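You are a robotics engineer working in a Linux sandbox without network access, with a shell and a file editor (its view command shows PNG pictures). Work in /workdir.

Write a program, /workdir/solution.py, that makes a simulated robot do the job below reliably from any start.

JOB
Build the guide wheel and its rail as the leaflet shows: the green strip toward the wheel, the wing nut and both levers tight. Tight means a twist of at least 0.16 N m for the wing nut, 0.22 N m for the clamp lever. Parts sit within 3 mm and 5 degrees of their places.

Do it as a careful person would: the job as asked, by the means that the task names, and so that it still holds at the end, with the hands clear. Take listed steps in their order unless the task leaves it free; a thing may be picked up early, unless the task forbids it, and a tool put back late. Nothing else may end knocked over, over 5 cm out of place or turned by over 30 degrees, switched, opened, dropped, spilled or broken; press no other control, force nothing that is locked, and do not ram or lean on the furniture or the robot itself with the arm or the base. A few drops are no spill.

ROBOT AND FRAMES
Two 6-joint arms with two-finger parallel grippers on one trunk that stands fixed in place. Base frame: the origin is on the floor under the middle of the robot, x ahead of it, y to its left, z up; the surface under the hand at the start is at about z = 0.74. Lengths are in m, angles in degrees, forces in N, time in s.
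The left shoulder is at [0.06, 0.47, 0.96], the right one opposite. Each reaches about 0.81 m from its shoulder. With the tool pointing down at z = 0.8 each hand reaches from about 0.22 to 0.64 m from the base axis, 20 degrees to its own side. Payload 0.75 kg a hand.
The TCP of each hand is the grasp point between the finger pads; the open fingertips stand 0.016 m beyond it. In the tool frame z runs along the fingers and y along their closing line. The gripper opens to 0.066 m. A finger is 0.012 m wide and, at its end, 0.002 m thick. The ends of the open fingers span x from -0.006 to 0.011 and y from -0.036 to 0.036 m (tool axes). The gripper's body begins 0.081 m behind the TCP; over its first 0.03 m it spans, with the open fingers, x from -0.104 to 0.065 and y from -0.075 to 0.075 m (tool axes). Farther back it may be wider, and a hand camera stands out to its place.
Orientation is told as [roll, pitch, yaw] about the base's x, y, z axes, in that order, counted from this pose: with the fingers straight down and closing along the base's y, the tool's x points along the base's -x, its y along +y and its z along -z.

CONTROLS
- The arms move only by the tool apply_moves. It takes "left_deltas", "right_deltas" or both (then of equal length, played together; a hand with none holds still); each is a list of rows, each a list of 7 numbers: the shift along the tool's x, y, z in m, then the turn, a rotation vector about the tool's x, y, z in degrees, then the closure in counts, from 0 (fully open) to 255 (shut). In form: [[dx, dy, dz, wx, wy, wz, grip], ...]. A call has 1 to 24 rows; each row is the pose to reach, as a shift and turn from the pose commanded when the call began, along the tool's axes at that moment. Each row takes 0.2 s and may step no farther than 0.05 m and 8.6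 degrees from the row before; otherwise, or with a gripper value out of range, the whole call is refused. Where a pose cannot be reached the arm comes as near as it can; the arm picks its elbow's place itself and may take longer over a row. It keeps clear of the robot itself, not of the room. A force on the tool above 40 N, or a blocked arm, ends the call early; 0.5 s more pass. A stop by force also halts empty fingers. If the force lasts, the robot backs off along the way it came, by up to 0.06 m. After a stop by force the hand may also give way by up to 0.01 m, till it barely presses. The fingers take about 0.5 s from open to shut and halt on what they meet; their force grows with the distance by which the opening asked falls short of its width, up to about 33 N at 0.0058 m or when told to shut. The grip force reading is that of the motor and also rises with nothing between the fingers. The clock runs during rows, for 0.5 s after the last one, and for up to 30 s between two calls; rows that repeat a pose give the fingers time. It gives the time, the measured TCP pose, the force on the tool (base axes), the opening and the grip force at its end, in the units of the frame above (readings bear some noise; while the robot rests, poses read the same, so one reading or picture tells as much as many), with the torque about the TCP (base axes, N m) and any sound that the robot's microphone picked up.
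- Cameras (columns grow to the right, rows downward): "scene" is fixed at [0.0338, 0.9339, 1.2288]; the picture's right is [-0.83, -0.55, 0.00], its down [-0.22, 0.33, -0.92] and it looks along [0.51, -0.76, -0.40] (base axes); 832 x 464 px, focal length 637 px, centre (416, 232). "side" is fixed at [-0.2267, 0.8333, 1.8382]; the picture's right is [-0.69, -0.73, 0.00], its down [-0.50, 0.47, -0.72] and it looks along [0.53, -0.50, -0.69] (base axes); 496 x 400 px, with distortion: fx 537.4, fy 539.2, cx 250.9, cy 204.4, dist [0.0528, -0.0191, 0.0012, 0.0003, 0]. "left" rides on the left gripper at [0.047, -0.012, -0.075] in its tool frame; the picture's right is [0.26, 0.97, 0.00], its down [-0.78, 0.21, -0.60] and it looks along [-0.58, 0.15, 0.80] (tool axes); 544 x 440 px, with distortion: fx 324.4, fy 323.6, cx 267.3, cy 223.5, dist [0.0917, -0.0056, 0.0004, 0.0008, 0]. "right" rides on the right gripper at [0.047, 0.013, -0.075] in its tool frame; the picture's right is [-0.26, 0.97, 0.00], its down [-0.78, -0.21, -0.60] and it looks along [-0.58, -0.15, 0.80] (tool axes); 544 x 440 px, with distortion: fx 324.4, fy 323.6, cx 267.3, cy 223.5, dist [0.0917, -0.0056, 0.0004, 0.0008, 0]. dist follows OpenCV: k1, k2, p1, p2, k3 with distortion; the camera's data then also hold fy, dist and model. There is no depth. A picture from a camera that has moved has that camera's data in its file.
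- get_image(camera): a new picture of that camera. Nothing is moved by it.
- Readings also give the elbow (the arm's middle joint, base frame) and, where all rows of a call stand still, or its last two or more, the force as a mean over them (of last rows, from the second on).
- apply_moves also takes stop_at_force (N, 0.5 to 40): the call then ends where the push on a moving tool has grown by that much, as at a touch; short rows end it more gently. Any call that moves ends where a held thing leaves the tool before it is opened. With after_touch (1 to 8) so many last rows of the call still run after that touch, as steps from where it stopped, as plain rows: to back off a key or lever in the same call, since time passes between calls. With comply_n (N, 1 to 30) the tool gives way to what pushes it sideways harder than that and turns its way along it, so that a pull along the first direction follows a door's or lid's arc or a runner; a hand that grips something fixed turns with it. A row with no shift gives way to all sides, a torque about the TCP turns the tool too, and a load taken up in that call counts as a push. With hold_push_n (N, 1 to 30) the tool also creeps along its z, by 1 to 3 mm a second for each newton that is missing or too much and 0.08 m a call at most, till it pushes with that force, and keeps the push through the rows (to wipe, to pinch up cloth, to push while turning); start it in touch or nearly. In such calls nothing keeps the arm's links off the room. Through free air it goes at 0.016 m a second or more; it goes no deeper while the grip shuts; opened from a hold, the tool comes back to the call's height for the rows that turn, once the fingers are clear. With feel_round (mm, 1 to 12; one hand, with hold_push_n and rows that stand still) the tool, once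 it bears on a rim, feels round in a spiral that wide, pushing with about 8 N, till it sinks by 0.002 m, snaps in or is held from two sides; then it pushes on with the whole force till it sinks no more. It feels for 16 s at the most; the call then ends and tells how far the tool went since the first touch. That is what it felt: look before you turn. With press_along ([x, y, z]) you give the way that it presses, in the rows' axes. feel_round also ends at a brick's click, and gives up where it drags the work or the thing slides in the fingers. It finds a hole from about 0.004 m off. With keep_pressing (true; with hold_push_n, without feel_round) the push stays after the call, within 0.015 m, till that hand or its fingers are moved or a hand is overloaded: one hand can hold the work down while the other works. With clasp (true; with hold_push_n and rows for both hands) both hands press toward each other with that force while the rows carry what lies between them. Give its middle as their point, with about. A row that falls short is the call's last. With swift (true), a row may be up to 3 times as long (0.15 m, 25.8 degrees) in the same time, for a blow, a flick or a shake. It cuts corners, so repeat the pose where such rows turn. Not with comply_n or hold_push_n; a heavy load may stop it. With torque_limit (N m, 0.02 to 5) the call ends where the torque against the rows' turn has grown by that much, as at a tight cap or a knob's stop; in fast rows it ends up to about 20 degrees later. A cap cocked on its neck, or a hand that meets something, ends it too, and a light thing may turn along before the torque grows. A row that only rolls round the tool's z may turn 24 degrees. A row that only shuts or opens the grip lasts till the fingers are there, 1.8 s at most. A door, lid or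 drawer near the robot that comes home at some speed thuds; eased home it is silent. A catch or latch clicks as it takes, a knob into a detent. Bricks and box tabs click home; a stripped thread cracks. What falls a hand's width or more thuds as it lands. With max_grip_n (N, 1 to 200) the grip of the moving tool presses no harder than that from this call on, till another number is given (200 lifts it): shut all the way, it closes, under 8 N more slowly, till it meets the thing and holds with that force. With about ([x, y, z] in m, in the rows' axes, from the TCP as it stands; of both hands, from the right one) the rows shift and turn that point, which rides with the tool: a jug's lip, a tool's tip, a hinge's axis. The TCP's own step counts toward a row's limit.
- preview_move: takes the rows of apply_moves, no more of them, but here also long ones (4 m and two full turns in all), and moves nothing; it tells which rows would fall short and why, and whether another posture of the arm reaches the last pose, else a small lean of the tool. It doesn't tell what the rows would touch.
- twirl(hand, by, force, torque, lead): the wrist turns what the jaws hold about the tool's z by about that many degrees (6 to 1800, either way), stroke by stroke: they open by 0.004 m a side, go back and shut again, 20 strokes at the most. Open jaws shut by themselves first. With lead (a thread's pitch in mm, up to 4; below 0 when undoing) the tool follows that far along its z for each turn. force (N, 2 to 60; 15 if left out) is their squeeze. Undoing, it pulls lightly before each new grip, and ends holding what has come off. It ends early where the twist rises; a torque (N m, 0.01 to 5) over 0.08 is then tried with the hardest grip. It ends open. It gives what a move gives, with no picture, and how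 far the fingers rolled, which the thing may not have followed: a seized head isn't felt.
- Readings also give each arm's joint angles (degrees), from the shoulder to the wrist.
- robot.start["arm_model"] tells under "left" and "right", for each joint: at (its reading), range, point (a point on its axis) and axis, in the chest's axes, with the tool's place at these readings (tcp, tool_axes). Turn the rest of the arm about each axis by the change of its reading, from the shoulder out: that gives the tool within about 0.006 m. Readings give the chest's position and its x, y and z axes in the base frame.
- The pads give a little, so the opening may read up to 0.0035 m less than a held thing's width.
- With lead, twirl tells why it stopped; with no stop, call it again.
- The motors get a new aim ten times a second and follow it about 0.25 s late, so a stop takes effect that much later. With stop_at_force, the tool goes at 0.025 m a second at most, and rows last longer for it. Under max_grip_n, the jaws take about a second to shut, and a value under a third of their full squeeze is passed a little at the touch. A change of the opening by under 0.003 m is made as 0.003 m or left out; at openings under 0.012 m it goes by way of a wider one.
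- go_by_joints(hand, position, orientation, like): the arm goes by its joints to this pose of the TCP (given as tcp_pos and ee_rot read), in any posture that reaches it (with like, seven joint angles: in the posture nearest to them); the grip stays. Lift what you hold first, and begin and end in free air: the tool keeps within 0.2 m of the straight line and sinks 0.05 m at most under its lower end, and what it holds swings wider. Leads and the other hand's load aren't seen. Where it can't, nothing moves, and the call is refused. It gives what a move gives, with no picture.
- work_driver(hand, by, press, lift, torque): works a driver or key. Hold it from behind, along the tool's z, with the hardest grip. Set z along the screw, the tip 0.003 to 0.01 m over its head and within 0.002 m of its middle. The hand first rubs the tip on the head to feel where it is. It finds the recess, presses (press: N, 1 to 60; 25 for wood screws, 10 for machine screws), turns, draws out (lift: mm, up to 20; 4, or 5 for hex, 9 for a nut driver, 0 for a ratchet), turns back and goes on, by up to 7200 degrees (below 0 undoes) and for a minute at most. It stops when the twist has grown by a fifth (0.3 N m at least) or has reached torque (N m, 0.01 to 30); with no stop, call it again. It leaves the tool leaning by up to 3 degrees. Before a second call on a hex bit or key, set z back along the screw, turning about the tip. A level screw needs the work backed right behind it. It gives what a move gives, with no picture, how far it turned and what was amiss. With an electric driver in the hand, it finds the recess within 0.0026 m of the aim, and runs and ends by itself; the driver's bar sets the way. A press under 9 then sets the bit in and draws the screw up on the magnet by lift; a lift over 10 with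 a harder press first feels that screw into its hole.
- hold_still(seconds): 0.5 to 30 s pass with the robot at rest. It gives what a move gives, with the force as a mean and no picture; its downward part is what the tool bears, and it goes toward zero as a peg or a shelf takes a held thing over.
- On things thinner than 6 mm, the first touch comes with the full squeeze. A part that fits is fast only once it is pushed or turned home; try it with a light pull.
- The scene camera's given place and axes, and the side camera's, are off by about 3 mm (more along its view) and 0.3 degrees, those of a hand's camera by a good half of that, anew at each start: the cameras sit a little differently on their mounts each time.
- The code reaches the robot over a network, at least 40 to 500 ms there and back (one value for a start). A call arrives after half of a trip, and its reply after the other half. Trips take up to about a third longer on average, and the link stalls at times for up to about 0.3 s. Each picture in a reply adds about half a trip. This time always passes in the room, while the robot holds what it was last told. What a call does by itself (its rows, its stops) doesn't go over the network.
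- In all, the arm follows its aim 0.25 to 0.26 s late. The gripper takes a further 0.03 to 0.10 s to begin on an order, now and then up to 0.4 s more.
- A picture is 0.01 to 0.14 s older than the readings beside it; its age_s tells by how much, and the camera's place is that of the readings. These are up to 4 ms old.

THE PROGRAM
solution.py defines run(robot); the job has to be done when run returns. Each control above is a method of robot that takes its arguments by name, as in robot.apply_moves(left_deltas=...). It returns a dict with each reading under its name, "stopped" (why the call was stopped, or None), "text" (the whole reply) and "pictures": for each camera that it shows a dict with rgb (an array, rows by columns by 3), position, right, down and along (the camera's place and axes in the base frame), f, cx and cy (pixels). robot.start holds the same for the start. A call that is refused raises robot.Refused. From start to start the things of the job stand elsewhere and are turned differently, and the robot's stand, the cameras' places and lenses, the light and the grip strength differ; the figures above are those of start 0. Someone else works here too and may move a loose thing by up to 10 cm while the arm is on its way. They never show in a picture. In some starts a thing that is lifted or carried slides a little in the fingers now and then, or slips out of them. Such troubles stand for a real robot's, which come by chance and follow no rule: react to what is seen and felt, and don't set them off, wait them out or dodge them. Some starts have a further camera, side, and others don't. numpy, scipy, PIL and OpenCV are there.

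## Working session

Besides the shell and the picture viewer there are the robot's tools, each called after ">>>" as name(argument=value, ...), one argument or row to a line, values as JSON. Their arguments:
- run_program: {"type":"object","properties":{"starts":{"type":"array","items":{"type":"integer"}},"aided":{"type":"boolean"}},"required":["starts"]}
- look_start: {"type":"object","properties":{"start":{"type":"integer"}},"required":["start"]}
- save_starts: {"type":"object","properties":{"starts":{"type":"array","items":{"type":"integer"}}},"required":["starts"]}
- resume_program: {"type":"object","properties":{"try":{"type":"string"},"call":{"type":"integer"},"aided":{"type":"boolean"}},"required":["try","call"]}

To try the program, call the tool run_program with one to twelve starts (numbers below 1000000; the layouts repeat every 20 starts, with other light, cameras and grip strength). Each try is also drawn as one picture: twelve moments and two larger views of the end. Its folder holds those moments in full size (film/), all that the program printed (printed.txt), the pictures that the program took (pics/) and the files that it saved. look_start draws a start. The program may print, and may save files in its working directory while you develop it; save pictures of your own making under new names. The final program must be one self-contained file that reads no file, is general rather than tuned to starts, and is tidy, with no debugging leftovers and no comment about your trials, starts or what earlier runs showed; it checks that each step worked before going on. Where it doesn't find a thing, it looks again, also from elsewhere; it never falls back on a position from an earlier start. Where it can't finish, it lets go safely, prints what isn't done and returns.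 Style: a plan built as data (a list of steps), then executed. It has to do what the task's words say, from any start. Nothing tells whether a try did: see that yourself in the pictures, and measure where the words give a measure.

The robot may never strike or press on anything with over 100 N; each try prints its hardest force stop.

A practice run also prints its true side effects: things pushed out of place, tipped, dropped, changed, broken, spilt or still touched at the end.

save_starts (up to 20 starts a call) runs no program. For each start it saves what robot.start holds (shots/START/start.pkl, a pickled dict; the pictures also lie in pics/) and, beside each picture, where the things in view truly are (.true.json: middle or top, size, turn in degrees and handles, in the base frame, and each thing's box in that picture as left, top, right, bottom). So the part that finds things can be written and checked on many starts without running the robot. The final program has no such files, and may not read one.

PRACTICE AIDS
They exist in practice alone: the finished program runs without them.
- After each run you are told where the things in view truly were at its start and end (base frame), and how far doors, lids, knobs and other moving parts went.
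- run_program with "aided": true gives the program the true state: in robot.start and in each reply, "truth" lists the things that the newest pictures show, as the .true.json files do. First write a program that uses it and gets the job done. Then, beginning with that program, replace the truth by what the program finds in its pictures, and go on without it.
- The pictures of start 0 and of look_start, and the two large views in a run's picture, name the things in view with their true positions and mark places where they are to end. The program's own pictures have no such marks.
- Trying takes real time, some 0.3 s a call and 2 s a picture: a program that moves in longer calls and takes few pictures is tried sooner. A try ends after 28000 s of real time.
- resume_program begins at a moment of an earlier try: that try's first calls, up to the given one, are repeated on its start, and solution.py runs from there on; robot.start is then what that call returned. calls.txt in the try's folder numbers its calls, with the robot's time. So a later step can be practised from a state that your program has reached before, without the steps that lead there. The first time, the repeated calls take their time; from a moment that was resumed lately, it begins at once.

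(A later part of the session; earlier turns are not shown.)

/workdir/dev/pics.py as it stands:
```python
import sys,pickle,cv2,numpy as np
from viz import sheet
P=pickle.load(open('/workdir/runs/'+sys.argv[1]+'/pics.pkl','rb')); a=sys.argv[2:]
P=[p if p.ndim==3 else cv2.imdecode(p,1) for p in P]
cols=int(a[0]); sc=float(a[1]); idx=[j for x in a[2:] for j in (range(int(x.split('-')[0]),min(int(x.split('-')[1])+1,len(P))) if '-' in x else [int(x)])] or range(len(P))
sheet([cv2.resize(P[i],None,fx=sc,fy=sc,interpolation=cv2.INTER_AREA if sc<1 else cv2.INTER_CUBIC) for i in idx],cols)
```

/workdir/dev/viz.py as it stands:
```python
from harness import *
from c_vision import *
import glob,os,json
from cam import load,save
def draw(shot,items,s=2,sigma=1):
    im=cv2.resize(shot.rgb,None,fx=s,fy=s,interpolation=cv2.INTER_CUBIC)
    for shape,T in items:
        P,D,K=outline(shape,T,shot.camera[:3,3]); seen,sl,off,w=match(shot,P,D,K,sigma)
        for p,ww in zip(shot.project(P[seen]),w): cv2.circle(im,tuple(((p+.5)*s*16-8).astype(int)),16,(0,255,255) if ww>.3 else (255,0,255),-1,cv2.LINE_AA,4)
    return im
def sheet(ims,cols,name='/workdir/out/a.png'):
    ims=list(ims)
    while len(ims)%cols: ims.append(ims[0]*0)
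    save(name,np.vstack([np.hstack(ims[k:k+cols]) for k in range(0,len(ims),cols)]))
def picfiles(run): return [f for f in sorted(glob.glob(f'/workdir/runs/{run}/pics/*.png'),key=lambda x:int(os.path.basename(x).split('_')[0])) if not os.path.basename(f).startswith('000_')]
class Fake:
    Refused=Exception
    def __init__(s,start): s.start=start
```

View /workdir/out/a.png

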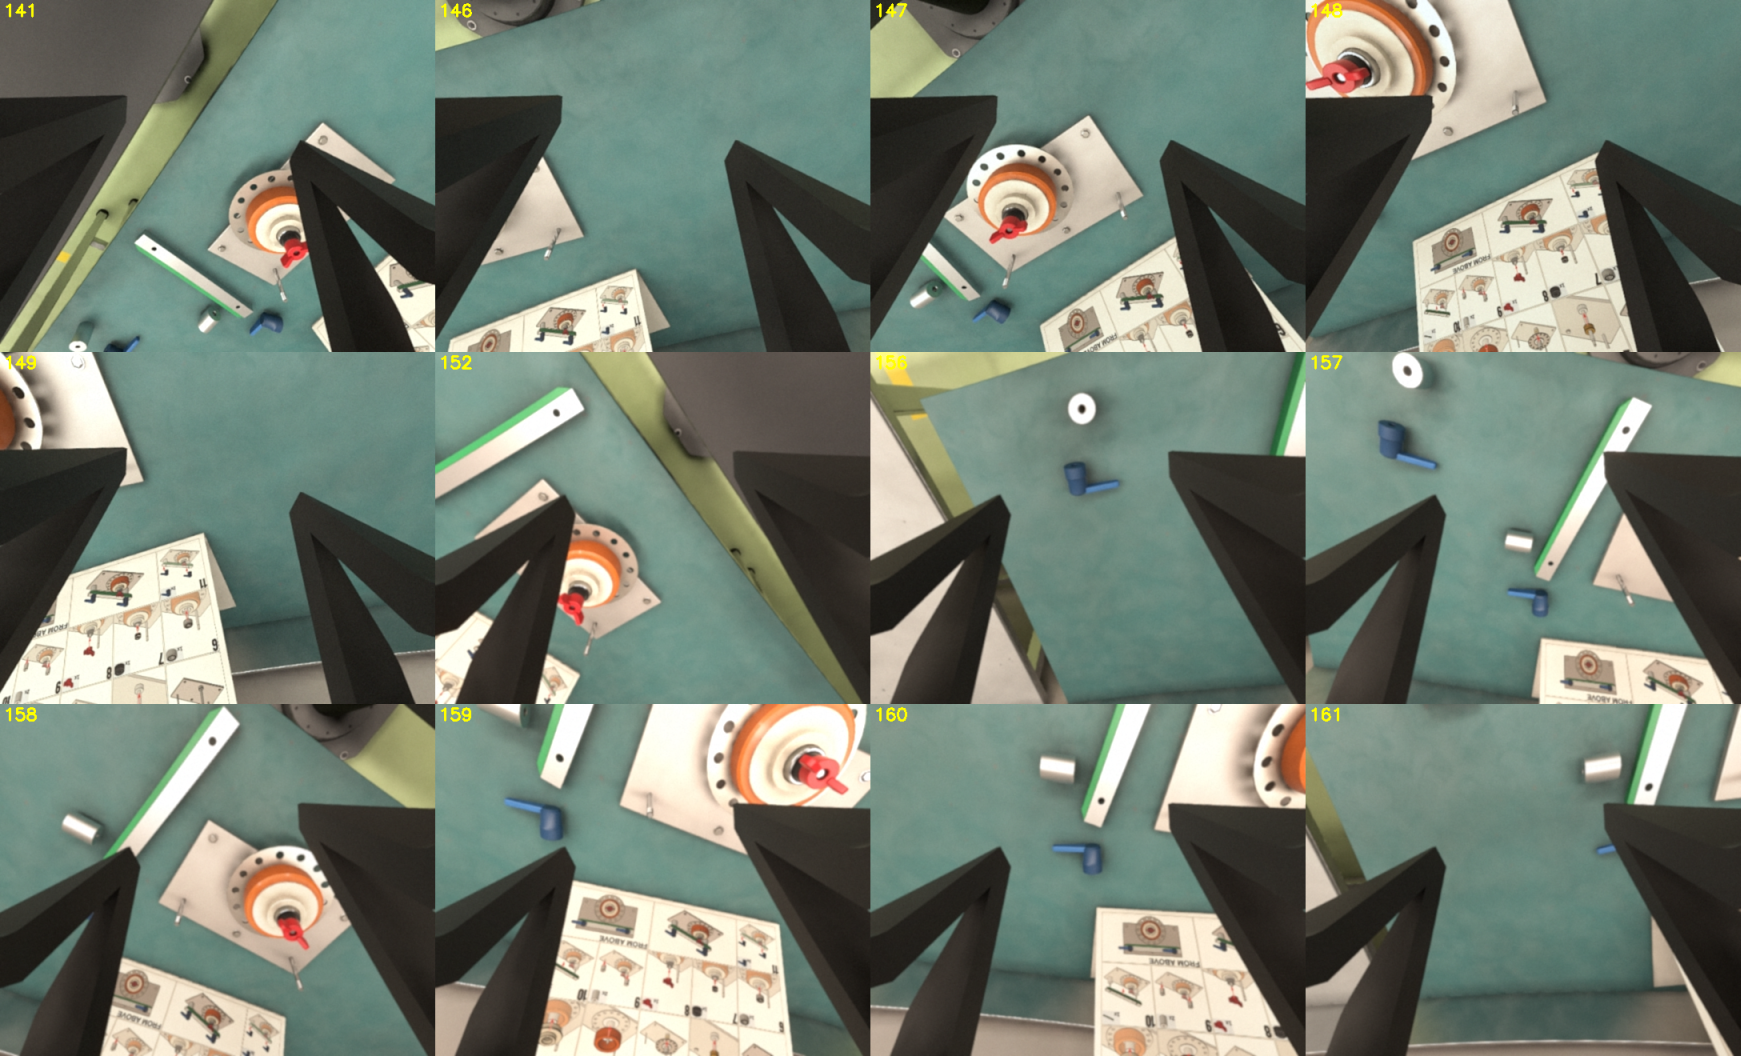

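```bash
cd /workdir; dev/st 045_start31 15 0 260 "see|PLAN|TROUBLE|FEEL|start_thread|sink" | cut -c1-150 | head -70
```

```text
PLAN lever left 4.8 ('right', (10, 55, 0, -90), 32, False)
 see 81 s136 lying lever 0.63/114 [0.7 -1.5 -0.6] [0.1 -0.8 -0.6] at [618.8 -507.7 755.4] yaw -87
 see 82 s137 lying lever 0.51/144 [0.9 1.5 0.3] [-0.2 0.4 -0.5] at [618.5 -507.3 754.8] yaw -87
 see 83 s138 hold lever 0.55/112 [0.1 -0.7 0.9] [0. 0.1 0.4] at [617.8 -506.5 787.9] yaw -86
 see 84 s139 hold lever 0.55/113 [-0.1 0.2 0.3] [-0. 0.1 -0.1] at [530.4 58.7 839.2] yaw 130
sink r n950 t1685 tcp [531.8 58.2 833.5] err [2.7 1.4 7.2] [0. 0.1 -0.2] F [-5.8, -9.3, 6.5] w31 part [534.4 60.6 78.9]
FEEL right [-1. 0.9 -5.4] it sank and bears again, or is held from two sides; the com then [-0.59 1.38 -4.12]
start_thread r n953 t1706 tcp [528.3 58.2 826.5] err [0.1 -0.3 0.2] [-0.2 -0.2 0.3] F [-9.2, -15.9, 3.2] w302 part [531.8 59. 71.9]
start_thread r n954 t1708 tcp [528.5 57.9 829.5] err [0.4 -0.5 -4.9] [-0.3 0. 0.3] F [-11.0, -16.8, 3.0] w302 STOP in row 4 FORCE 
start_thread r n956 t1711 tcp [527.8 57.2 853.1] err [-0.4 -1.2 -3.1] [-0.4 0.3 0.1] F [3.4, 5.3, -8.8] w302 part [531.2 58. 98.5]
start_thread r n957 t1714 tcp [528.7 56.1 853.8] err [-0.3 -0.7 -2.4] [-0.2 -0.1 0.] F [10.1, 15.1, -9.8] w302 part [531.4 58.5 99.3]
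 see 85 s140 hold lever 0.39/118 [-15.4 18.3 0.5] [-0.9 -0.7 1.6] at [530.2 58.1 841.] yaw 131 #4 of [17 16 18 15 46 9 10 11 13 42]
TROUBLE n959 start the left lever the lever has slid too far in the fingers < check_hold:42 check_holds:197 check_holds:84 enter:210 start_thread:35
 see 86 s141 hold lever 0.52/115 [-0.6 7.9 -2.] [0.8 0.6 2.6] at [465.2 -498.9 791.9] yaw 93
 see 87 s142 lying lever 0.55/108 [3.4 1.4 0.6] [3.6 3.2 -3.] at [462.2 -496.5 756.] yaw 94
PLAN lever left 3.3 ('right', (10, 55, 0, -90), 32, False)
 see 88 s147 lying lever 0.57/115 [-0.1 2.7 -0.6] [-1.1 -0.2 -0.5] at [461.4 -496.6 755.4] yaw 93
 see 89 s148 lying lever 0.51/152 [-3.4 -3.4 1.4] [0.8 0.2 -0.3] at [462.2 -496.3 755.1] yaw 94
 see 90 s149 hold lever 0.47/124 [-0.1 -0.2 -2.2] [1.4 0.2 0.] at [461.8 -494.9 786.2] yaw 92
 see 91 s150 hold lever 0.55/114 [-1.3 1. 0.2] [-0.2 0.2 -0.] at [528.8 58.2 841.7] yaw 130
sink r n1009 t1835 tcp [531.1 60. 832.1] err [1.3 2.4 7.4] [0.3 -0.3 0.1] F [-5.5, -8.3, 9.8] w31 part [533.1 61.7 79.2]
FEEL right [-1.1 -1.2 -5.7] it sank and bears again, or is held from two sides; the com then [-0.79 -0.38 -4.33]
start_thread r n1012 t1851 tcp [529.2 59.2 826.5] err [0. 0.4 1.8] [-0.1 -0.4 0.2] F [-12.0, -18.2, 6.0] w302 part [531.8 59.6 73.6]
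start_thread r n1013 t1853 tcp [528.4 58.9 830.8] err [-0.8 0. -3.7] [-0.3 0.2 0.1] F [15.3, 23.3, -9.5] w299 part [530.8 59.2 77.9]
start_thread r n1014 t1855 tcp [528.7 58.1 851.2] err [-0.5 -0.7 -3.4] [-0.3 0. -0.1] F [15.5, 23.7, -9.1] w299 part [531.2 58.5 98.3]
start_thread r n1015 t1858 tcp [529. 57.1 851.2] err [-0.7 -0.6 -3.4] [-0.5 0.1 0.1] F [9.1, 13.7, -10.4] w299 part [531. 58.6 98.3]
 see 92 s151 hold lever 0.51/112 [-4.3 2.5 -0.1] [-1.6 -1. 3.7] at [528.8 57.6 842.7] yaw 130 #2 of [22 19 57 17 35 18 13 12 8 4]
sink r n1021 t1868 tcp [532. 59. 827.6] err [1.1 1. 6.8] [0.4 -0.2 0.2] F [-5.2, -4.5, 8.2] w299 part [532.8 60.3 78.5]
FEEL right [-5.7 9.8 4.7] then [-6.57 10.73 5.09]
 see 93 s152 hold lever 0.59/120 [-3.2 5.1 0.4] [-2.2 -1.5 0.1] at [527. 59.4 840.2] yaw 131 #2 of [60 52 70 21 48 53 50 20 22 13]
sink r n1030 t1888 tcp [520.3 79.7 838.] err [-12. 20.8 17.1] [1.7 -1.6 2.9] F [-6.6, -3.3, 11.9] w299 part [519.9 80.3 88.9]
FEEL right [-3.2 1.3 -6.] it sank and bears again, or is held from two sides; the com then [-3.4 1.52 -6.02]
 see 94 s153 hold lever 0.51/120 [-0.9 1.1 0.2] [-1.2 -0.9 0.3] at [529.9 58.2 839.3] yaw 130
sink r n1039 t1915 tcp [521.1 82.7 837.] err [-13.5 21.8 16.4] [1.8 -1.8 3.] F [-7.5, -2.9, 11.6] w299 part [519.7 82.5 88.]
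FEEL right [-5.5 -0.5 -8.] it sank and bears again, or is held from two sides; the com then [-5.67 -0.36 -7.97]
 see 95 s154 hold lever 0.50/120 [-0. 0.4 0.5] [-0.1 0. 0.1] at [531.3 58. 839.1] yaw 131
sink r n1048 t1939 tcp [519.1 77.2 834.] err [-13. 18.9 13.5] [1.5 -1.4 3.] F [-7.9, -2.9, 10.6] w299 part [517.7 77. 85.1]
FEEL right [4.8 -7.9 -7.4] it sank and bears again, or is held from two sides; the com then [4.73 -7.77 -7.28]
 see 96 s155 hold lever 0.52/119 [1.2 -4.2 0.7] [3.7 2.2 0.4] at [533.9 60.6 840.4] yaw 131 #5 of [51 42 45 21 27 61 38 43 20 15]
sink r n1057 t1964 tcp [532.1 58.6 827.] err [0.6 2.4 6.7] [0.4 -0.2 -0.1] F [-7.6, -7.1, 8.6] w299 part [533.6 60.4 78.5]
FEEL right [-6.7 7.4 -0.3] then [-7.33 8.19 0.18]
 see 97 s156 hold lever 0.45/119 [-1. 1.1 0.5] [-0. -0.1 0.3] at [530.7 58.3 838.9] yaw 131
sink r n1066 t1984 tcp [527.8 61.9 826.7] err [-1. 3. 6.8] [0.3 -0.4 0.4] F [-6.9, -7.9, 7.7] w299 part [529.4 63.6 78.5]
FEEL right [-4.9 6.9 2.2] the arm was blocked (hand on something outside); the comman then [-5.27 6.78 2.29]
 see 98 s157 hold lever 0.50/120 [-0.1 0.1 0.4] [-0.4 -0.3 0.] at [529.4 59.6 839.] yaw 131
sink r n1075 t2004 tcp [528.9 61.9 826.8] err [-1.5 4.1 6.9] [0.4 -0.4 0.3] F [-7.5, -6.9, 9.3] w299 part [530.2 63.4 78.6]
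FEEL right [-7.5 8.1 1.2] the arm was blocked (hand on something outside); the comman then [-7.15 8.91 2.77]
TROUBLE n1078 start the left lever a part does not go onto its post < enter:219 start_thread:35 attempt:74
 see 99 s158 hold lever 0.43/120 [-0.2 3.2 -0.5] [0.3 -0.1 -0.1] at [377. -439.8 790.] yaw 94
 see 100 s159 lying lever 0.60/103 [0.3 0.4 3.] [0.5 1.3 -2.3] at [371.2 -438.9 756.4] yaw 97
PLAN lever left 3.2 ('right', (10, 55, 0, -90), 32, False)
 see 101 s164 lying lever 0.53/115 [-0. 2.6 -0.9] [-1.7 -0. -0.3] at [370.3 -439.4 755.7] yaw 96
 see 102 s165 lying lever 0.48/147 [-4.5 -4.4 1.7] [1.1 0.1 0.1] at [371.4 -439.3 755.8] yaw 98
 see 103 s166 hold lever 0.52/113 [-0.2 0.3 1.5] [0.6 -0.1 -0.2] at [371.4 -441. 786.6] yaw 99
 see 104 s167 hold lever 0.56/113 [0.1 -0.1 0.3] [0.1 0.1 0.1] at [533.1 61.1 839.7] yaw 130
sink r n1124 t2129 tcp [530.6 57.8 835.] err [3.1 2.5 7.4] [0.3 -0.4 0.1] F [-5.7, -9.4, 7.2] w31 part [534.9 61.8 79.2]
FEEL right [-3.6 -2. -9.8] then [-3.85 -1.91 -9.63]
start_thread r n1127 t2151 tcp [525.6 58.7 829.6] err [-0.5 0.8 2.1] [-0.1 -0.1 0.4] F [-9.7, -16.4, 4.6] w302 part [531.2 60. 73.8]
start_thread r n1128 t2153 tcp [525.2 57.2 834.] err [-1. -0.7 -3.7] [-0.5 0.3 0.1] F [11.4, 20.4, -8.8] w302 part [530.6 58.4 78.1]
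start_thread r n1129 t2155 tcp [525.6 57.9 854.6] err [-0.6 -0.1 -3.] [-0.5 0.4 -0.1] F [1.4, 2.1, -7.6] w302 part [531. 59. 98.6]
start_thread r n1130 t2157 tcp [527.1 54.4 855.7] err [-0.4 -1. -1.8] [-0.2 -0.1 -0.2] F [9.9, 14.4, -9.8] w302 part [531.3 58.2 99.9]
 see 105 s168 hold lever 0.51/110 [-2.8 4.6 0.2] [-1.6 -1.2 3.7] at [527.8 57.8 842.6] yaw 131 #2 of [24 21 56 15 34 14 12 10 10 8]
sink r n1136 t2168 tcp [529.5 57.8 830.4] err [1.4 1.8 6.9] [0.5 -0.3 0.1] F [-6.0, -5.9, 9.4] w302 part [533.2 61.2 78.7]
FEEL right [-3.8 -2.4 -4.2] the arm was blocked (hand on something outside); the comman then [-3.63 -2.59 -4.01]
start_thread r n1139 t2188 tcp [524.5 58.2 824.4] err [-2.5 0. 0.9] [-1. -0.1 0.4] F [-17.7, -23.5, 8.2] w302 part [529.2 59.1 72.6]
start_thread r n1140 t2190 tcp [524.3 57.9 824.7] err [-2.7 -0.3 -7.7] [-1.2 0.3 0.6] F [12.3, 18.2, -12.6] w302 part [528.9 58.8 72.8]
 see 106 s169 post lever 0.59/130 [-0. -0. 6.3] [-1.9 0. 0.5] at [529.8 59.3 813.1] yaw 107 #1 of [75 77 73 56 57 56 53 58 57 57 56 74]
 see 107 s170 post lever 0.55/97 [0. 0.1 2.3] [-0.2 0.6 -0.1] at [531.4 59.8 813.] yaw 109
```

```bash
cd /workdir; for s in 20 22 27 30 34 35 37; do for k in 15 17; do echo "== $s $k"; sed -n "/^STEP $k /,/^STEP $((k+1)) /p" runs/045_start$s/log.txt | grep -E "PLAN|FEEL|^start_thread|^sink|post lever" | sed 's/ T \[[^]]*\]//; s/  */ /g; s/\[ /[/g; s/ \]/]/g; s/ sd \[[^]]*\]//; s/ tcp \[[^]]*\]//; s/start_thread/st/; s/ w 0.0/ w/; s/it sank and bears again.*com/sank/; s/ #.*//; s/ then.*//' | cut -c1-125; done; done
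```

```text
== 20 15
PLAN lever left 5.2 ('right', False, 30, array([418., -59., 759.]))
PLAN lever left 4.6 ('left', (10, 60, 0, -90), 32, False)
sink l n1007 t1614 err [1.7 -2.2 7.1] [-0.6 -0.9 -0.] F [-8.5, 5.3, 9.7] w31 part [630.1 160.8 80.8]
FEEL left [-1.3 0.8 -4.8] sankm
st l n1010 t1622 err [0.2 -1.5 2.6] [-0. -0.2 0.] F [-16.6, 3.5, 5.1] w31 part [628.5 161.6 76.2]
st l n1011 t1624 err [-0. -1.3 -7.7] [0.1 -0.2 -0.2] F [31.7, -11.4, -17.4] w31 part [628.2 161.9 76.5]
 see 90 s141 post lever 0.47/130 [0.1 0.2 5.3] [-0.1 -1.7 0.3] at [628.1 161.5 816.6] yaw 15
== 20 17
PLAN lever right 5.8 ('right', (10, 60, 0, -90), 32, False)
PLAN lever right 3.5 ('right', (10, 60, 0, -90), 32, False)
sink r n1350 t2120 err [1.3 1.1 3.5] [0.4 -0.2 -0.1] F [-23.4, -7.7, 6.8] w31 part [633.5 -65.8 77.2]
st r n1351 t2122 err [0.2 0.2 2.7] [0.1 -0.4 0.5] F [13.9, 6.1, -8.9] w31 part [632.4 -66.8 76.3]
st r n1352 t2124 err [-0.3 0.3 -7.2] [-0.3 -0. 0.] F [25.3, 17.1, -20.0] w31 part [631.8 -66.8 77.1]
 see 106 s162 post lever 0.62/127 [0. 0. -0.] [-0.1 0.5 0.] at [632. -66.5 816.4] yaw 140
== 22 15
PLAN lever left 5.7 ('right', False, 30, array([346., -170., 760.]))
PLAN lever left 2.7 ('left', (10, 60, 0, -90), 32, False)
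sink l n987 t1341 err [0.5 -2. 3.5] [-0.3 0.1 0.3] F [-9.6, 3.5, 6.5] w307 part [529.5 154. 77.7]
st l n988 t1343 err [1.2 -2.5 3.7] [-0.2 0.3 0.8] F [-14.8, 4.4, 6.4] w307 part [530.2 153.5 77.8]
st l n989 t1344 err [0.9 -2.5 -7.7] [-0.2 0.2 0.6] F [25.1, -12.4, -16.1] w307 part [529.9 153.5 78.]
 see 95 s150 post lever 0.57/128 [0.2 0.2 2.1] [0.8 -2.3 0.5] at [529.8 153.8 818.2] yaw -7
== 22 17
PLAN lever right 2.5 ('right', (10, 60, 0, -90), 32, False)
sink r n1229 t1635 err [1.6 -0. 7.8] [0.7 -0.3 -0.4] F [-13.4, -7.5, 10.2] w309 part [532.6 -74. 81.9]
FEEL right [2.1 -1.3 -1.5]
sink r n1238 t1662 err [0.1 0.6 1.9] [0.1 0. -0.2] F [-13.8, -4.6, 6.1] w309 part [530.9 -73.5 76.]
st r n1239 t1664 err [-0.3 0.6 1.8] [0.4 -0. 0.3] F [13.0, 7.8, -8.7] w309 part [530.5 -73.4 75.9]
st r n1240 t1666 err [-0.6 0.5 -7.8] [-0.3 0.3 -0.] F [20.0, 14.7, -16.9] w309 part [530.2 -73.8 76.1]
 see 107 s163 post lever 0.54/126 [0.1 0. 9.1] [-0.3 0.6 0.4] at [530.5 -73.5 816.3] yaw 169
== 27 15
PLAN lever left 5.2 ('right', False, 30, array([349., -175., 757.]))
PLAN lever left 2.4 ('left', (10, 60, 0, -90), 32, False)
sink l n934 t1612 err [3.9 -0.1 8.2] [-0.8 -0.5 0.5] F [-4.6, 2.5, 9.4] w311 part [536.6 160.7 80.3]
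FEEL left [-3.4 0. -5.6] sankm
st l n937 t1624 err [1.2 -0.2 2.6] [-0.5 -0. 0.2] F [-13.9, 3.3, 4.5] w309 part [533.8 160.7 74.6]
st l n938 t1626 err [0.7 -0. -7.5] [0. -0.2 0.5] F [30.2, -12.9, -14.9] w309 part [533.4 161. 75.]
 see 86 s137 post lever 0.31/142 [0.1 -0. 37.7] [0.8 -1.7 -0.2] at [533.4 159.3 814.4] yaw 18
== 27 17
PLAN lever right 1.6 ('right', (10, 60, 0, -90), 32, False)
sink r n1179 t2005 err [3.1 0.2 8.3] [0.8 -0. -0.6] F [-13.3, -6.6, 11.2] w311 part [539.5 -68.7 80.3]
FEEL right [-3.2 -4.2 -8.6] sank
st r n1182 t2017 err [-1.4 -3. -1.3] [0.1 1.2 0.3] F [2.8, -3.6, -5.3] w309 part [534.6 -72.1 70.7]
st r n1183 t2019 err [-1.4 -3. -8.] [-0.2 1.3 -0.2] F [7.4, 1.5, -11.1] w308 part [534.5 -72.2 70.7]
 see 97 s149 post lever 0.39/126 [0.1 0.1 -2.9] [-0.7 0.5 3.5] at [535.7 -68.6 814.1] yaw 157
== 30 15
PLAN lever left 5.5 ('right', False, 30, array([361., 104., 757.]))
PLAN lever left 2.0 ('left', (10, 60, 0, -90), 32, False)
sink l n1092 t1708 err [1.4 -1. 7.6] [-0.6 -0.1 0.] F [-12.7, 8.9, 11.3] w31 part [583.7 108.1 79.8]
FEEL left [-2. 1.6 -5.4] sankm
st l n1095 t1717 err [-0.3 1.2 2.2] [-0.2 0.4 0.2] F [-20.9, 10.0, 7.1] w31 part [581.9 110.3 74.4]
st l n1096 t1718 err [-0.6 1.3 -7.7] [0. 0.4 0.] F [20.3, -7.9, -13.1] w307 part [581.7 110.6 74.6]
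 see 99 s158 post lever 0.55/134 [-0.1 0.1 4.1] [-0.5 0.5 0.1] at [581.9 109.7 814.4] yaw 4
== 30 17
PLAN lever right 2.3 ('right', (10, 60, 0, -90), 32, False)
sink r n1347 t2058 err [1.6 -0.1 7.4] [0.4 -0.2 -0.1] F [-19.3, -8.3, 9.9] w31 part [585.1 -121. 79.5]
FEEL right [-1.7 -0.4 -3.9] sank
st r n1350 t2071 err [-0.7 -0.4 3.] [-0. -0.2 0.4] F [7.7, 1.8, -3.9] w31 part [582.8 -121.4 75.1]
st r n1351 t2073 err [-1. -0.5 -7.7] [-0.6 0.1 0.] F [19.4, 12.2, -17.1] w31 part [582.4 -121.6 75.4]
 see 110 s170 post lever 0.56/129 [-0. -0.1 2.] [-0.6 0.1 0.1] at [582.8 -120.9 815.2] yaw 152
== 34 15
PLAN lever left 5.7 ('right', False, 30, array([374., 81., 758.]))
PLAN lever left 1.7 ('left', (10, 60, 0, -90), 32, False)
sink l n1092 t1496 err [0.8 -0.1 6.3] [-0.3 -0.3 0.1] F [-4.9, 5.7, 9.3] w31 part [588. 204.6 79.2]
FEEL left [-1.1 0.2 -4.2] sankm
st l n1095 t1509 err [0.4 0.4 2.2] [-0.5 -0.2 0.1] F [-16.6, 2.7, 4.8] w308 part [587.7 205.1 75.1]
st l n1096 t1510 err [0.1 0.2 -7.8] [-0.2 -0.2 -0.2] F [22.6, -6.5, -12.6] w308 part [587.3 204.9 75.2]
 see 100 s161 post lever 0.60/133 [0. 0.1 3.9] [0.5 0.2 0.1] at [587.7 205. 815.2] yaw -6
== 34 17
PLAN lever right 6.9 ('right', False, 30, array([330., -236., 759.]))
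PLAN lever right 3.0 ('right', (10, 60, 0, -90), 32, False)
sink r n1388 t1876 err [0.8 1. 5.7] [0.3 -0.4 -0.3] F [-11.2, -7.9, 12.3] w31 part [587.7 -24.4 78.6]
st r n1389 t1879 err [2.7 0.2 7.3] [0. -0.6 0.3] F [-10.3, -14.3, 7.7] w308 part [589.7 -25.2 80.2]
st r n1390 t1880 err [-0.1 -0.6 -2.4] [-0.3 0.2 0.] F [14.4, 16.9, -9.5] w308 part [586.7 -26.1 85.7]
st r n1391 t1881 err [-0.2 -0.6 -4.5] [-0.5 0.3 0.1] F [10.4, 14.3, -8.7] w308 part [586.5 -26.2 98.3]
st r n1392 t1884 err [0.4 -0.5 -1.6] [-0.1 0.1 -0.4] F [11.6, 10.4, -10.8] w308 part [587.1 -26. 101.2]
sink r n1398 t1892 err [-0.1 0.5 2.1] [0. -0. -0.2] F [-8.5, -8.6, 7.7] w308 part [586.8 -25. 75.]
st r n1399 t1894 err [-0.2 0.6 1.9] [-0.1 -0.3 0.1] F [-12.7, -16.0, 7.7] w31 part [586.7 -24.8 74.7]
st r n1400 t1895 err [-0.5 0.2 -7.7] [-0.1 0.1 -0.1] F [20.3, 22.6, -15.1] w308 part [586.3 -25.3 75.]
 see 117 s181 post lever 0.69/150 [-0.5 0.5 -92.4] [0. 0.1 0.1] at [586.8 -25.3 814.9] yaw -2
== 35 15
PLAN lever left 6.0 ('right', False, 30, array([373., 70., 758.]))
PLAN lever left 3.0 ('left', (10, 60, 0, -90), 32, False)
sink l n1296 t2204 err [0.3 0.6 3.] [-0.2 -0. -0.5] F [-16.9, 5.6, 9.2] w308 part [586.5 153.6 76.1]
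st l n1297 t2207 err [0.7 0.3 2.9] [-0.3 0. 0.2] F [-22.4, 5.6, 6.6] w308 part [586.9 153.3 76.]
st l n1298 t2208 err [0.2 0.4 -7.7] [-0.1 -0. 0.1] F [34.0, -10.5, -15.3] w308 part [586.4 153.4 76.3]
 see 102 s192 post lever 0.61/135 [0. 0.2 3.7] [0.2 0.2 0.2] at [586.4 153.3 816.2] yaw -6
== 35 17
PLAN lever right 5.3 ('right', False, 30, array([342., -292., 758.]))
PLAN lever right 1.7 ('right', (10, 60, 0, -90), 32, False)
sink r n1578 t2667 err [1.8 0.6 7.2] [0.6 -0.4 -0.3] F [-21.0, -9.4, 9.5] w309 part [587.2 -76.3 80.4]
FEEL right [-1.7 -0.7 -4.9] sank
st r n1581 t2682 err [-0.2 0. 2.1] [-0.3 -0.6 0.6] F [8.6, 2.7, -4.3] w309 part [585.2 -77.2 75.2]
st r n1582 t2683 err [-0.5 -0.1 -7.7] [-0.9 -0.2 0.3] F [20.1, 12.6, -16.1] w309 part [584.8 -77.5 75.4]
 see 118 s211 post lever 0.63/126 [0. -0.2 -1.6] [-0.4 -0. 0.5] at [584.9 -77.1 815.6] yaw 149
== 37 15
PLAN lever left 4.9 ('right', False, 30, array([399., -123., 757.]))
PLAN lever left 2.0 ('left', (10, 60, 0, -90), 32, False)
sink l n1122 t1669 err [0.1 0.2 4.9] [-0.4 -0. -0.1] F [-14.5, 6.5, 9.5] w308 part [588.7 148.2 76.9]
st l n1123 t1671 err [0.6 0.9 4.6] [-0.3 0.2 0.2] F [-20.1, 5.0, 5.9] w308 part [589.1 149. 76.6]
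st l n1124 t1672 err [-0.1 1.7 -2.3] [0. 0.3 0.] F [22.5, -5.5, -9.0] w308 part [588.3 149.8 82.3]
st l n1125 t1674 err [-0.4 1.9 -2.2] [-0.1 0.3 0.] F [21.9, -6.0, -6.9] w308 part [588.1 150. 99.8]
st l n1126 t1676 err [-0.1 1.5 -0.3] [0.2 0.2 -0.1] F [15.5, -3.3, -7.5] w308 part [588.3 149.6 101.7]
sink l n1132 t1685 err [0.5 -0.3 5.4] [-0.4 -0.4 -0.1] F [-12.9, 5.9, 10.9] w308 part [589.1 147.7 77.5]
st l n1133 t1687 err [0.2 1. 4.1] [-0.5 0.4 0.5] F [-18.7, 4.5, 6.4] w308 part [588.7 149. 76.1]
st l n1134 t1689 err [-1.7 2. -4.9] [-0. 0.5 0.4] F [17.0, -4.0, -8.0] w308 part [586.7 150. 79.3]
st l n1135 t1690 err [-3. 2.6 -6.5] [0.2 1. 0.3] F [11.4, -2.6, -7.5] w308 part [585.3 150.7 95.5]
st l n1136 t1693 err [-2.1 -0. -3.5] [0. 0.2 -0.2] F [14.2, -3.2, -7.7] w308 part [586.3 148.1 98.5]
sink l n1142 t1702 err [1.9 -1.1 6.1] [-0.2 -0.4 0.3] F [-10.6, 3.7, 9.6] w308 part [590.5 146.9 78.1]
FEEL left [-2.6 2.5 -5.4] sankm
st l n1145 t1710 err [-0.2 1.8 -0.2] [-0.1 -0.1 -0.1] F [-22.2, 6.1, 4.8] w308 part [588.3 149.8 71.8]
st l n1146 t1712 err [-0.6 2. -7.9] [-0.1 -0.1 -0.3] F [20.2, -5.2, -11.1] w308 part [587.9 150.1 71.9]
 see 101 s160 post lever 0.46/131 [0.2 0.1 -4.1] [-0.5 -0.4 -0.7] at [588. 147.7 811.1] yaw -14
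== 37 17
PLAN lever right 2.2 ('right', (10, 60, 0, -90), 32, False)
sink r n1422 t2072 err [2.6 0.7 7.6] [1. -0.3 -0.6] F [-13.4, -6.7, 9.2] w311 part [586.9 -81.1 79.6]
FEEL right [0. -5.4 -2.3]
st r n1425 t2092 err [3.4 -1.7 5.9] [0.5 -0.2 -0.4] F [10.8, 4.3, -6.5] w308 part [587.7 -83.7 77.9]
st r n1426 t2094 err [0.1 -0.9 -2.9] [-0.1 0.2 0.] F [12.6, 5.4, -10.7] w308 part [584.3 -83. 83.]
st r n1427 t2096 err [-0.5 -1.1 -2.2] [-0.1 0.2 0.1] F [12.2, 5.9, -9.8] w308 part [583.7 -83.2 99.8]
st r n1428 t2098 err [-0.7 -0. -0.7] [-0.1 0.2 -0.2] F [-15.6, -5.7, 4.7] w308 part [583.5 -82.1 101.3]
sink r n1434 t2106 err [0.3 0.4 3.] [0. 0.2 -0.1] F [-16.3, -6.4, 7.5] w308 part [584.5 -81.7 75.]
st r n1435 t2109 err [-0.1 0.1 1.6] [0.5 0.5 0.2] F [9.4, 4.5, -7.7] w311 part [584. -81.8 73.6]
st r n1436 t2110 err [-0.5 0.2 -7.8] [-0.2 0.8 -0.4] F [20.4, 13.9, -17.6] w311 part [583.6 -81.9 73.7]
 see 113 s173 post lever 0.63/126 [0.3 0.2 2.9] [-0. 0.4 -0.3] at [584.2 -81.6 813.3] yaw 153
```

```bash
cd /workdir; grep -n "n1021 " runs/045_start31/log.txt | cut -c1-20; a=$(grep -n "n1021 " runs/045_start31/log.txt | head -1 | cut -d: -f1); dev/lg 045_start31 $((a-4)),$((a+24)) | cut -c1-170; python3 dev/pics.py 045_start31 4 0.7 85 92 93 94
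```

```text
896:sink       r n10
 see 92 s151 hold lever 0.51/112 [-4.3 2.5 -0.1] [-1.6 -1. 3.7] sd [0.54 0.37 0.12] at [528.8 57.6 842.7] yaw 130 #2 of [22 19 57 17 35 18 13 12 8 4]
enter r n1018 t1864 tcp [530.5 58.4 840.3] err [-0.4 0.4 -2.5] [0.4 0.6 -0.1] F [0.3, -0.1, 2.4] w 0.0299 part [531.2 59.7 91.2]
enter r n1019 t1865 tcp [530.5 58.2 837.] err [-0.4 0.2 0.2] [-0. 0. 0.1] F [-5.4, -5.5, 7.3] w 0.0299 part [531.2 59.5 87.9]
enter r n1020 t1867 tcp [530.5 57.9 831.5] err [-0.4 -0. -0.3] [-0.1 0.1 0.2] F [-6.2, -5.7, 6.8] w 0.0299 part [531.3 59.2 82.4]
sink r n1021 t1868 tcp [532. 59. 827.6] err [1.1 1. 6.8] [0.4 -0.2 0.2] F [-5.2, -4.5, 8.2] w 0.0299 part [532.8 60.3 78.5]
go relax r n1023 [50. 55. -23. -124. 13. 135.] [0.55 0.05 0.86] |F| 1 
FEEL right [-5.7 9.8 4.7] then [-6.57 10.73 5.09]
enter r n1024 t1878 tcp [528.2 59.3 848.1] err [-2.7 1.3 -2.7] [-0.4 0.1 0.5] F [1.7, 2.3, -7.7] w 0.0299 part [529. 60.5 99.]
 see 93 s152 hold lever 0.59/120 [-3.2 5.1 0.4] [-2.2 -1.5 0.1] sd [0.19 0.18 0.14] at [527. 59.4 840.2] yaw 131 #2 of [60 52 70 21 48 53 50 20 22 13]
enter r n1027 t1884 tcp [529.6 61.5 845.2] err [-2.7 2.6 2.4] [0.3 0.3 0.1] F [1.3, 1.3, 5.2] w 0.0299 part [528.9 61.9 96.1]
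enter r n1028 t1885 tcp [526.2 67.9 844.6] err [-6.1 9. 7.8] [0.8 -0.6 1.2] F [-8.7, -6.1, 7.3] w 0.0299 part [525.6 68.3 95.5]
enter r n1029 t1887 tcp [524. 72.7 842.4] err [-8.3 13.8 10.6] [1.1 -0.9 2.] F [-7.7, -6.4, 9.5] w 0.0299 part [523.5 73.2 93.3]
sink r n1030 t1888 tcp [520.3 79.7 838.] err [-12. 20.8 17.1] [1.7 -1.6 2.9] F [-6.6, -3.3, 11.9] w 0.0299 part [519.9 80.3 88.9]
go relax r n1032 [52. 57. -23. -139. 20. 148.] [0.54 0.07 0.86] |F| 2 
FEEL right [-3.2 1.3 -6.] it sank and bears again, or is held from two sides; the com then [-3.4 1.52 -6.02]
enter r n1033 t1905 tcp [531.7 58.8 847.9] err [-0.6 -0.1 -2.9] [-0.3 0.2 0.2] F [10.5, 9.3, -11.1] w 0.0299 part [531.1 59.1 98.8]
 see 94 s153 hold lever 0.51/120 [-0.9 1.1 0.2] [-1.2 -0.9 0.3] sd [0.22 0.19 0.11] at [529.9 58.2 839.3] yaw 130
enter r n1036 t1911 tcp [531.3 65.2 847.1] err [-3.3 4.2 4.5] [0.2 -0.2 0.5] F [-7.6, -7.8, 7.0] w 0.0299 part [529.7 64.8 98.2]
enter r n1037 t1912 tcp [528.8 70. 845.9] err [-5.8 9.1 9.3] [0.7 -0.7 1.2] F [-7.3, -6.1, 9.4] w 0.0299 part [527.3 69.7 97.]
enter r n1038 t1914 tcp [525.9 74.7 843.6] err [-8.7 13.7 12.] [1.1 -1. 2.] F [-6.6, -5.1, 11.2] w 0.0299 part [524.4 74.4 94.6]
sink r n1039 t1915 tcp [521.1 82.7 837.] err [-13.5 21.8 16.4] [1.8 -1.8 3.] F [-7.5, -2.9, 11.6] w 0.0299 part [519.7 82.5 88.]
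go relax r n1041 [52. 58. -22. -143. 21. 152.] [0.54 0.07 0.85] |F| 2 
FEEL right [-5.5 -0.5 -8.] it sank and bears again, or is held from two sides; the com then [-5.67 -0.36 -7.97]
enter r n1042 t1928 tcp [533.3 59. 848.] err [-0. -0.6 -2.6] [-0.4 0.3 0.2] F [11.2, 11.0, -10.7] w 0.0299 part [531.6 58.6 99.1]
 see 95 s154 hold lever 0.50/120 [-0. 0.4 0.5] [-0.1 0. 0.1] sd [0.23 0.2 0.12] at [531.3 58. 839.1] yaw 131
enter r n1045 t1935 tcp [529. 61.7 845.5] err [-3.1 3.5 3.] [0.3 -0.2 0.5] F [1.0, 0.5, 5.3] w 0.0299 part [527.4 61.4 96.7]
enter r n1046 t1936 tcp [527. 65.5 843.7] err [-5. 7.2 7.1] [0.6 -0.6 1.] F [-7.9, -7.4, 8.5] w 0.0299 part [525.4 65.2 94.8]
enter r n1047 t1938 tcp [524.4 69.7 841.3] err [-7.7 11.4 9.8] [1. -0.9 1.8] F [-7.5, -4.8, 11.0] w 0.0299 part [522.9 69.5 92.5]
sink r n1048 t1939 tcp [519.1 77.2 834.] err [-13. 18.9 13.5] [1.5 -1.4 3.] F [-7.9, -2.9, 10.6] w 0.0299 part [517.7 77. 85.1]
```

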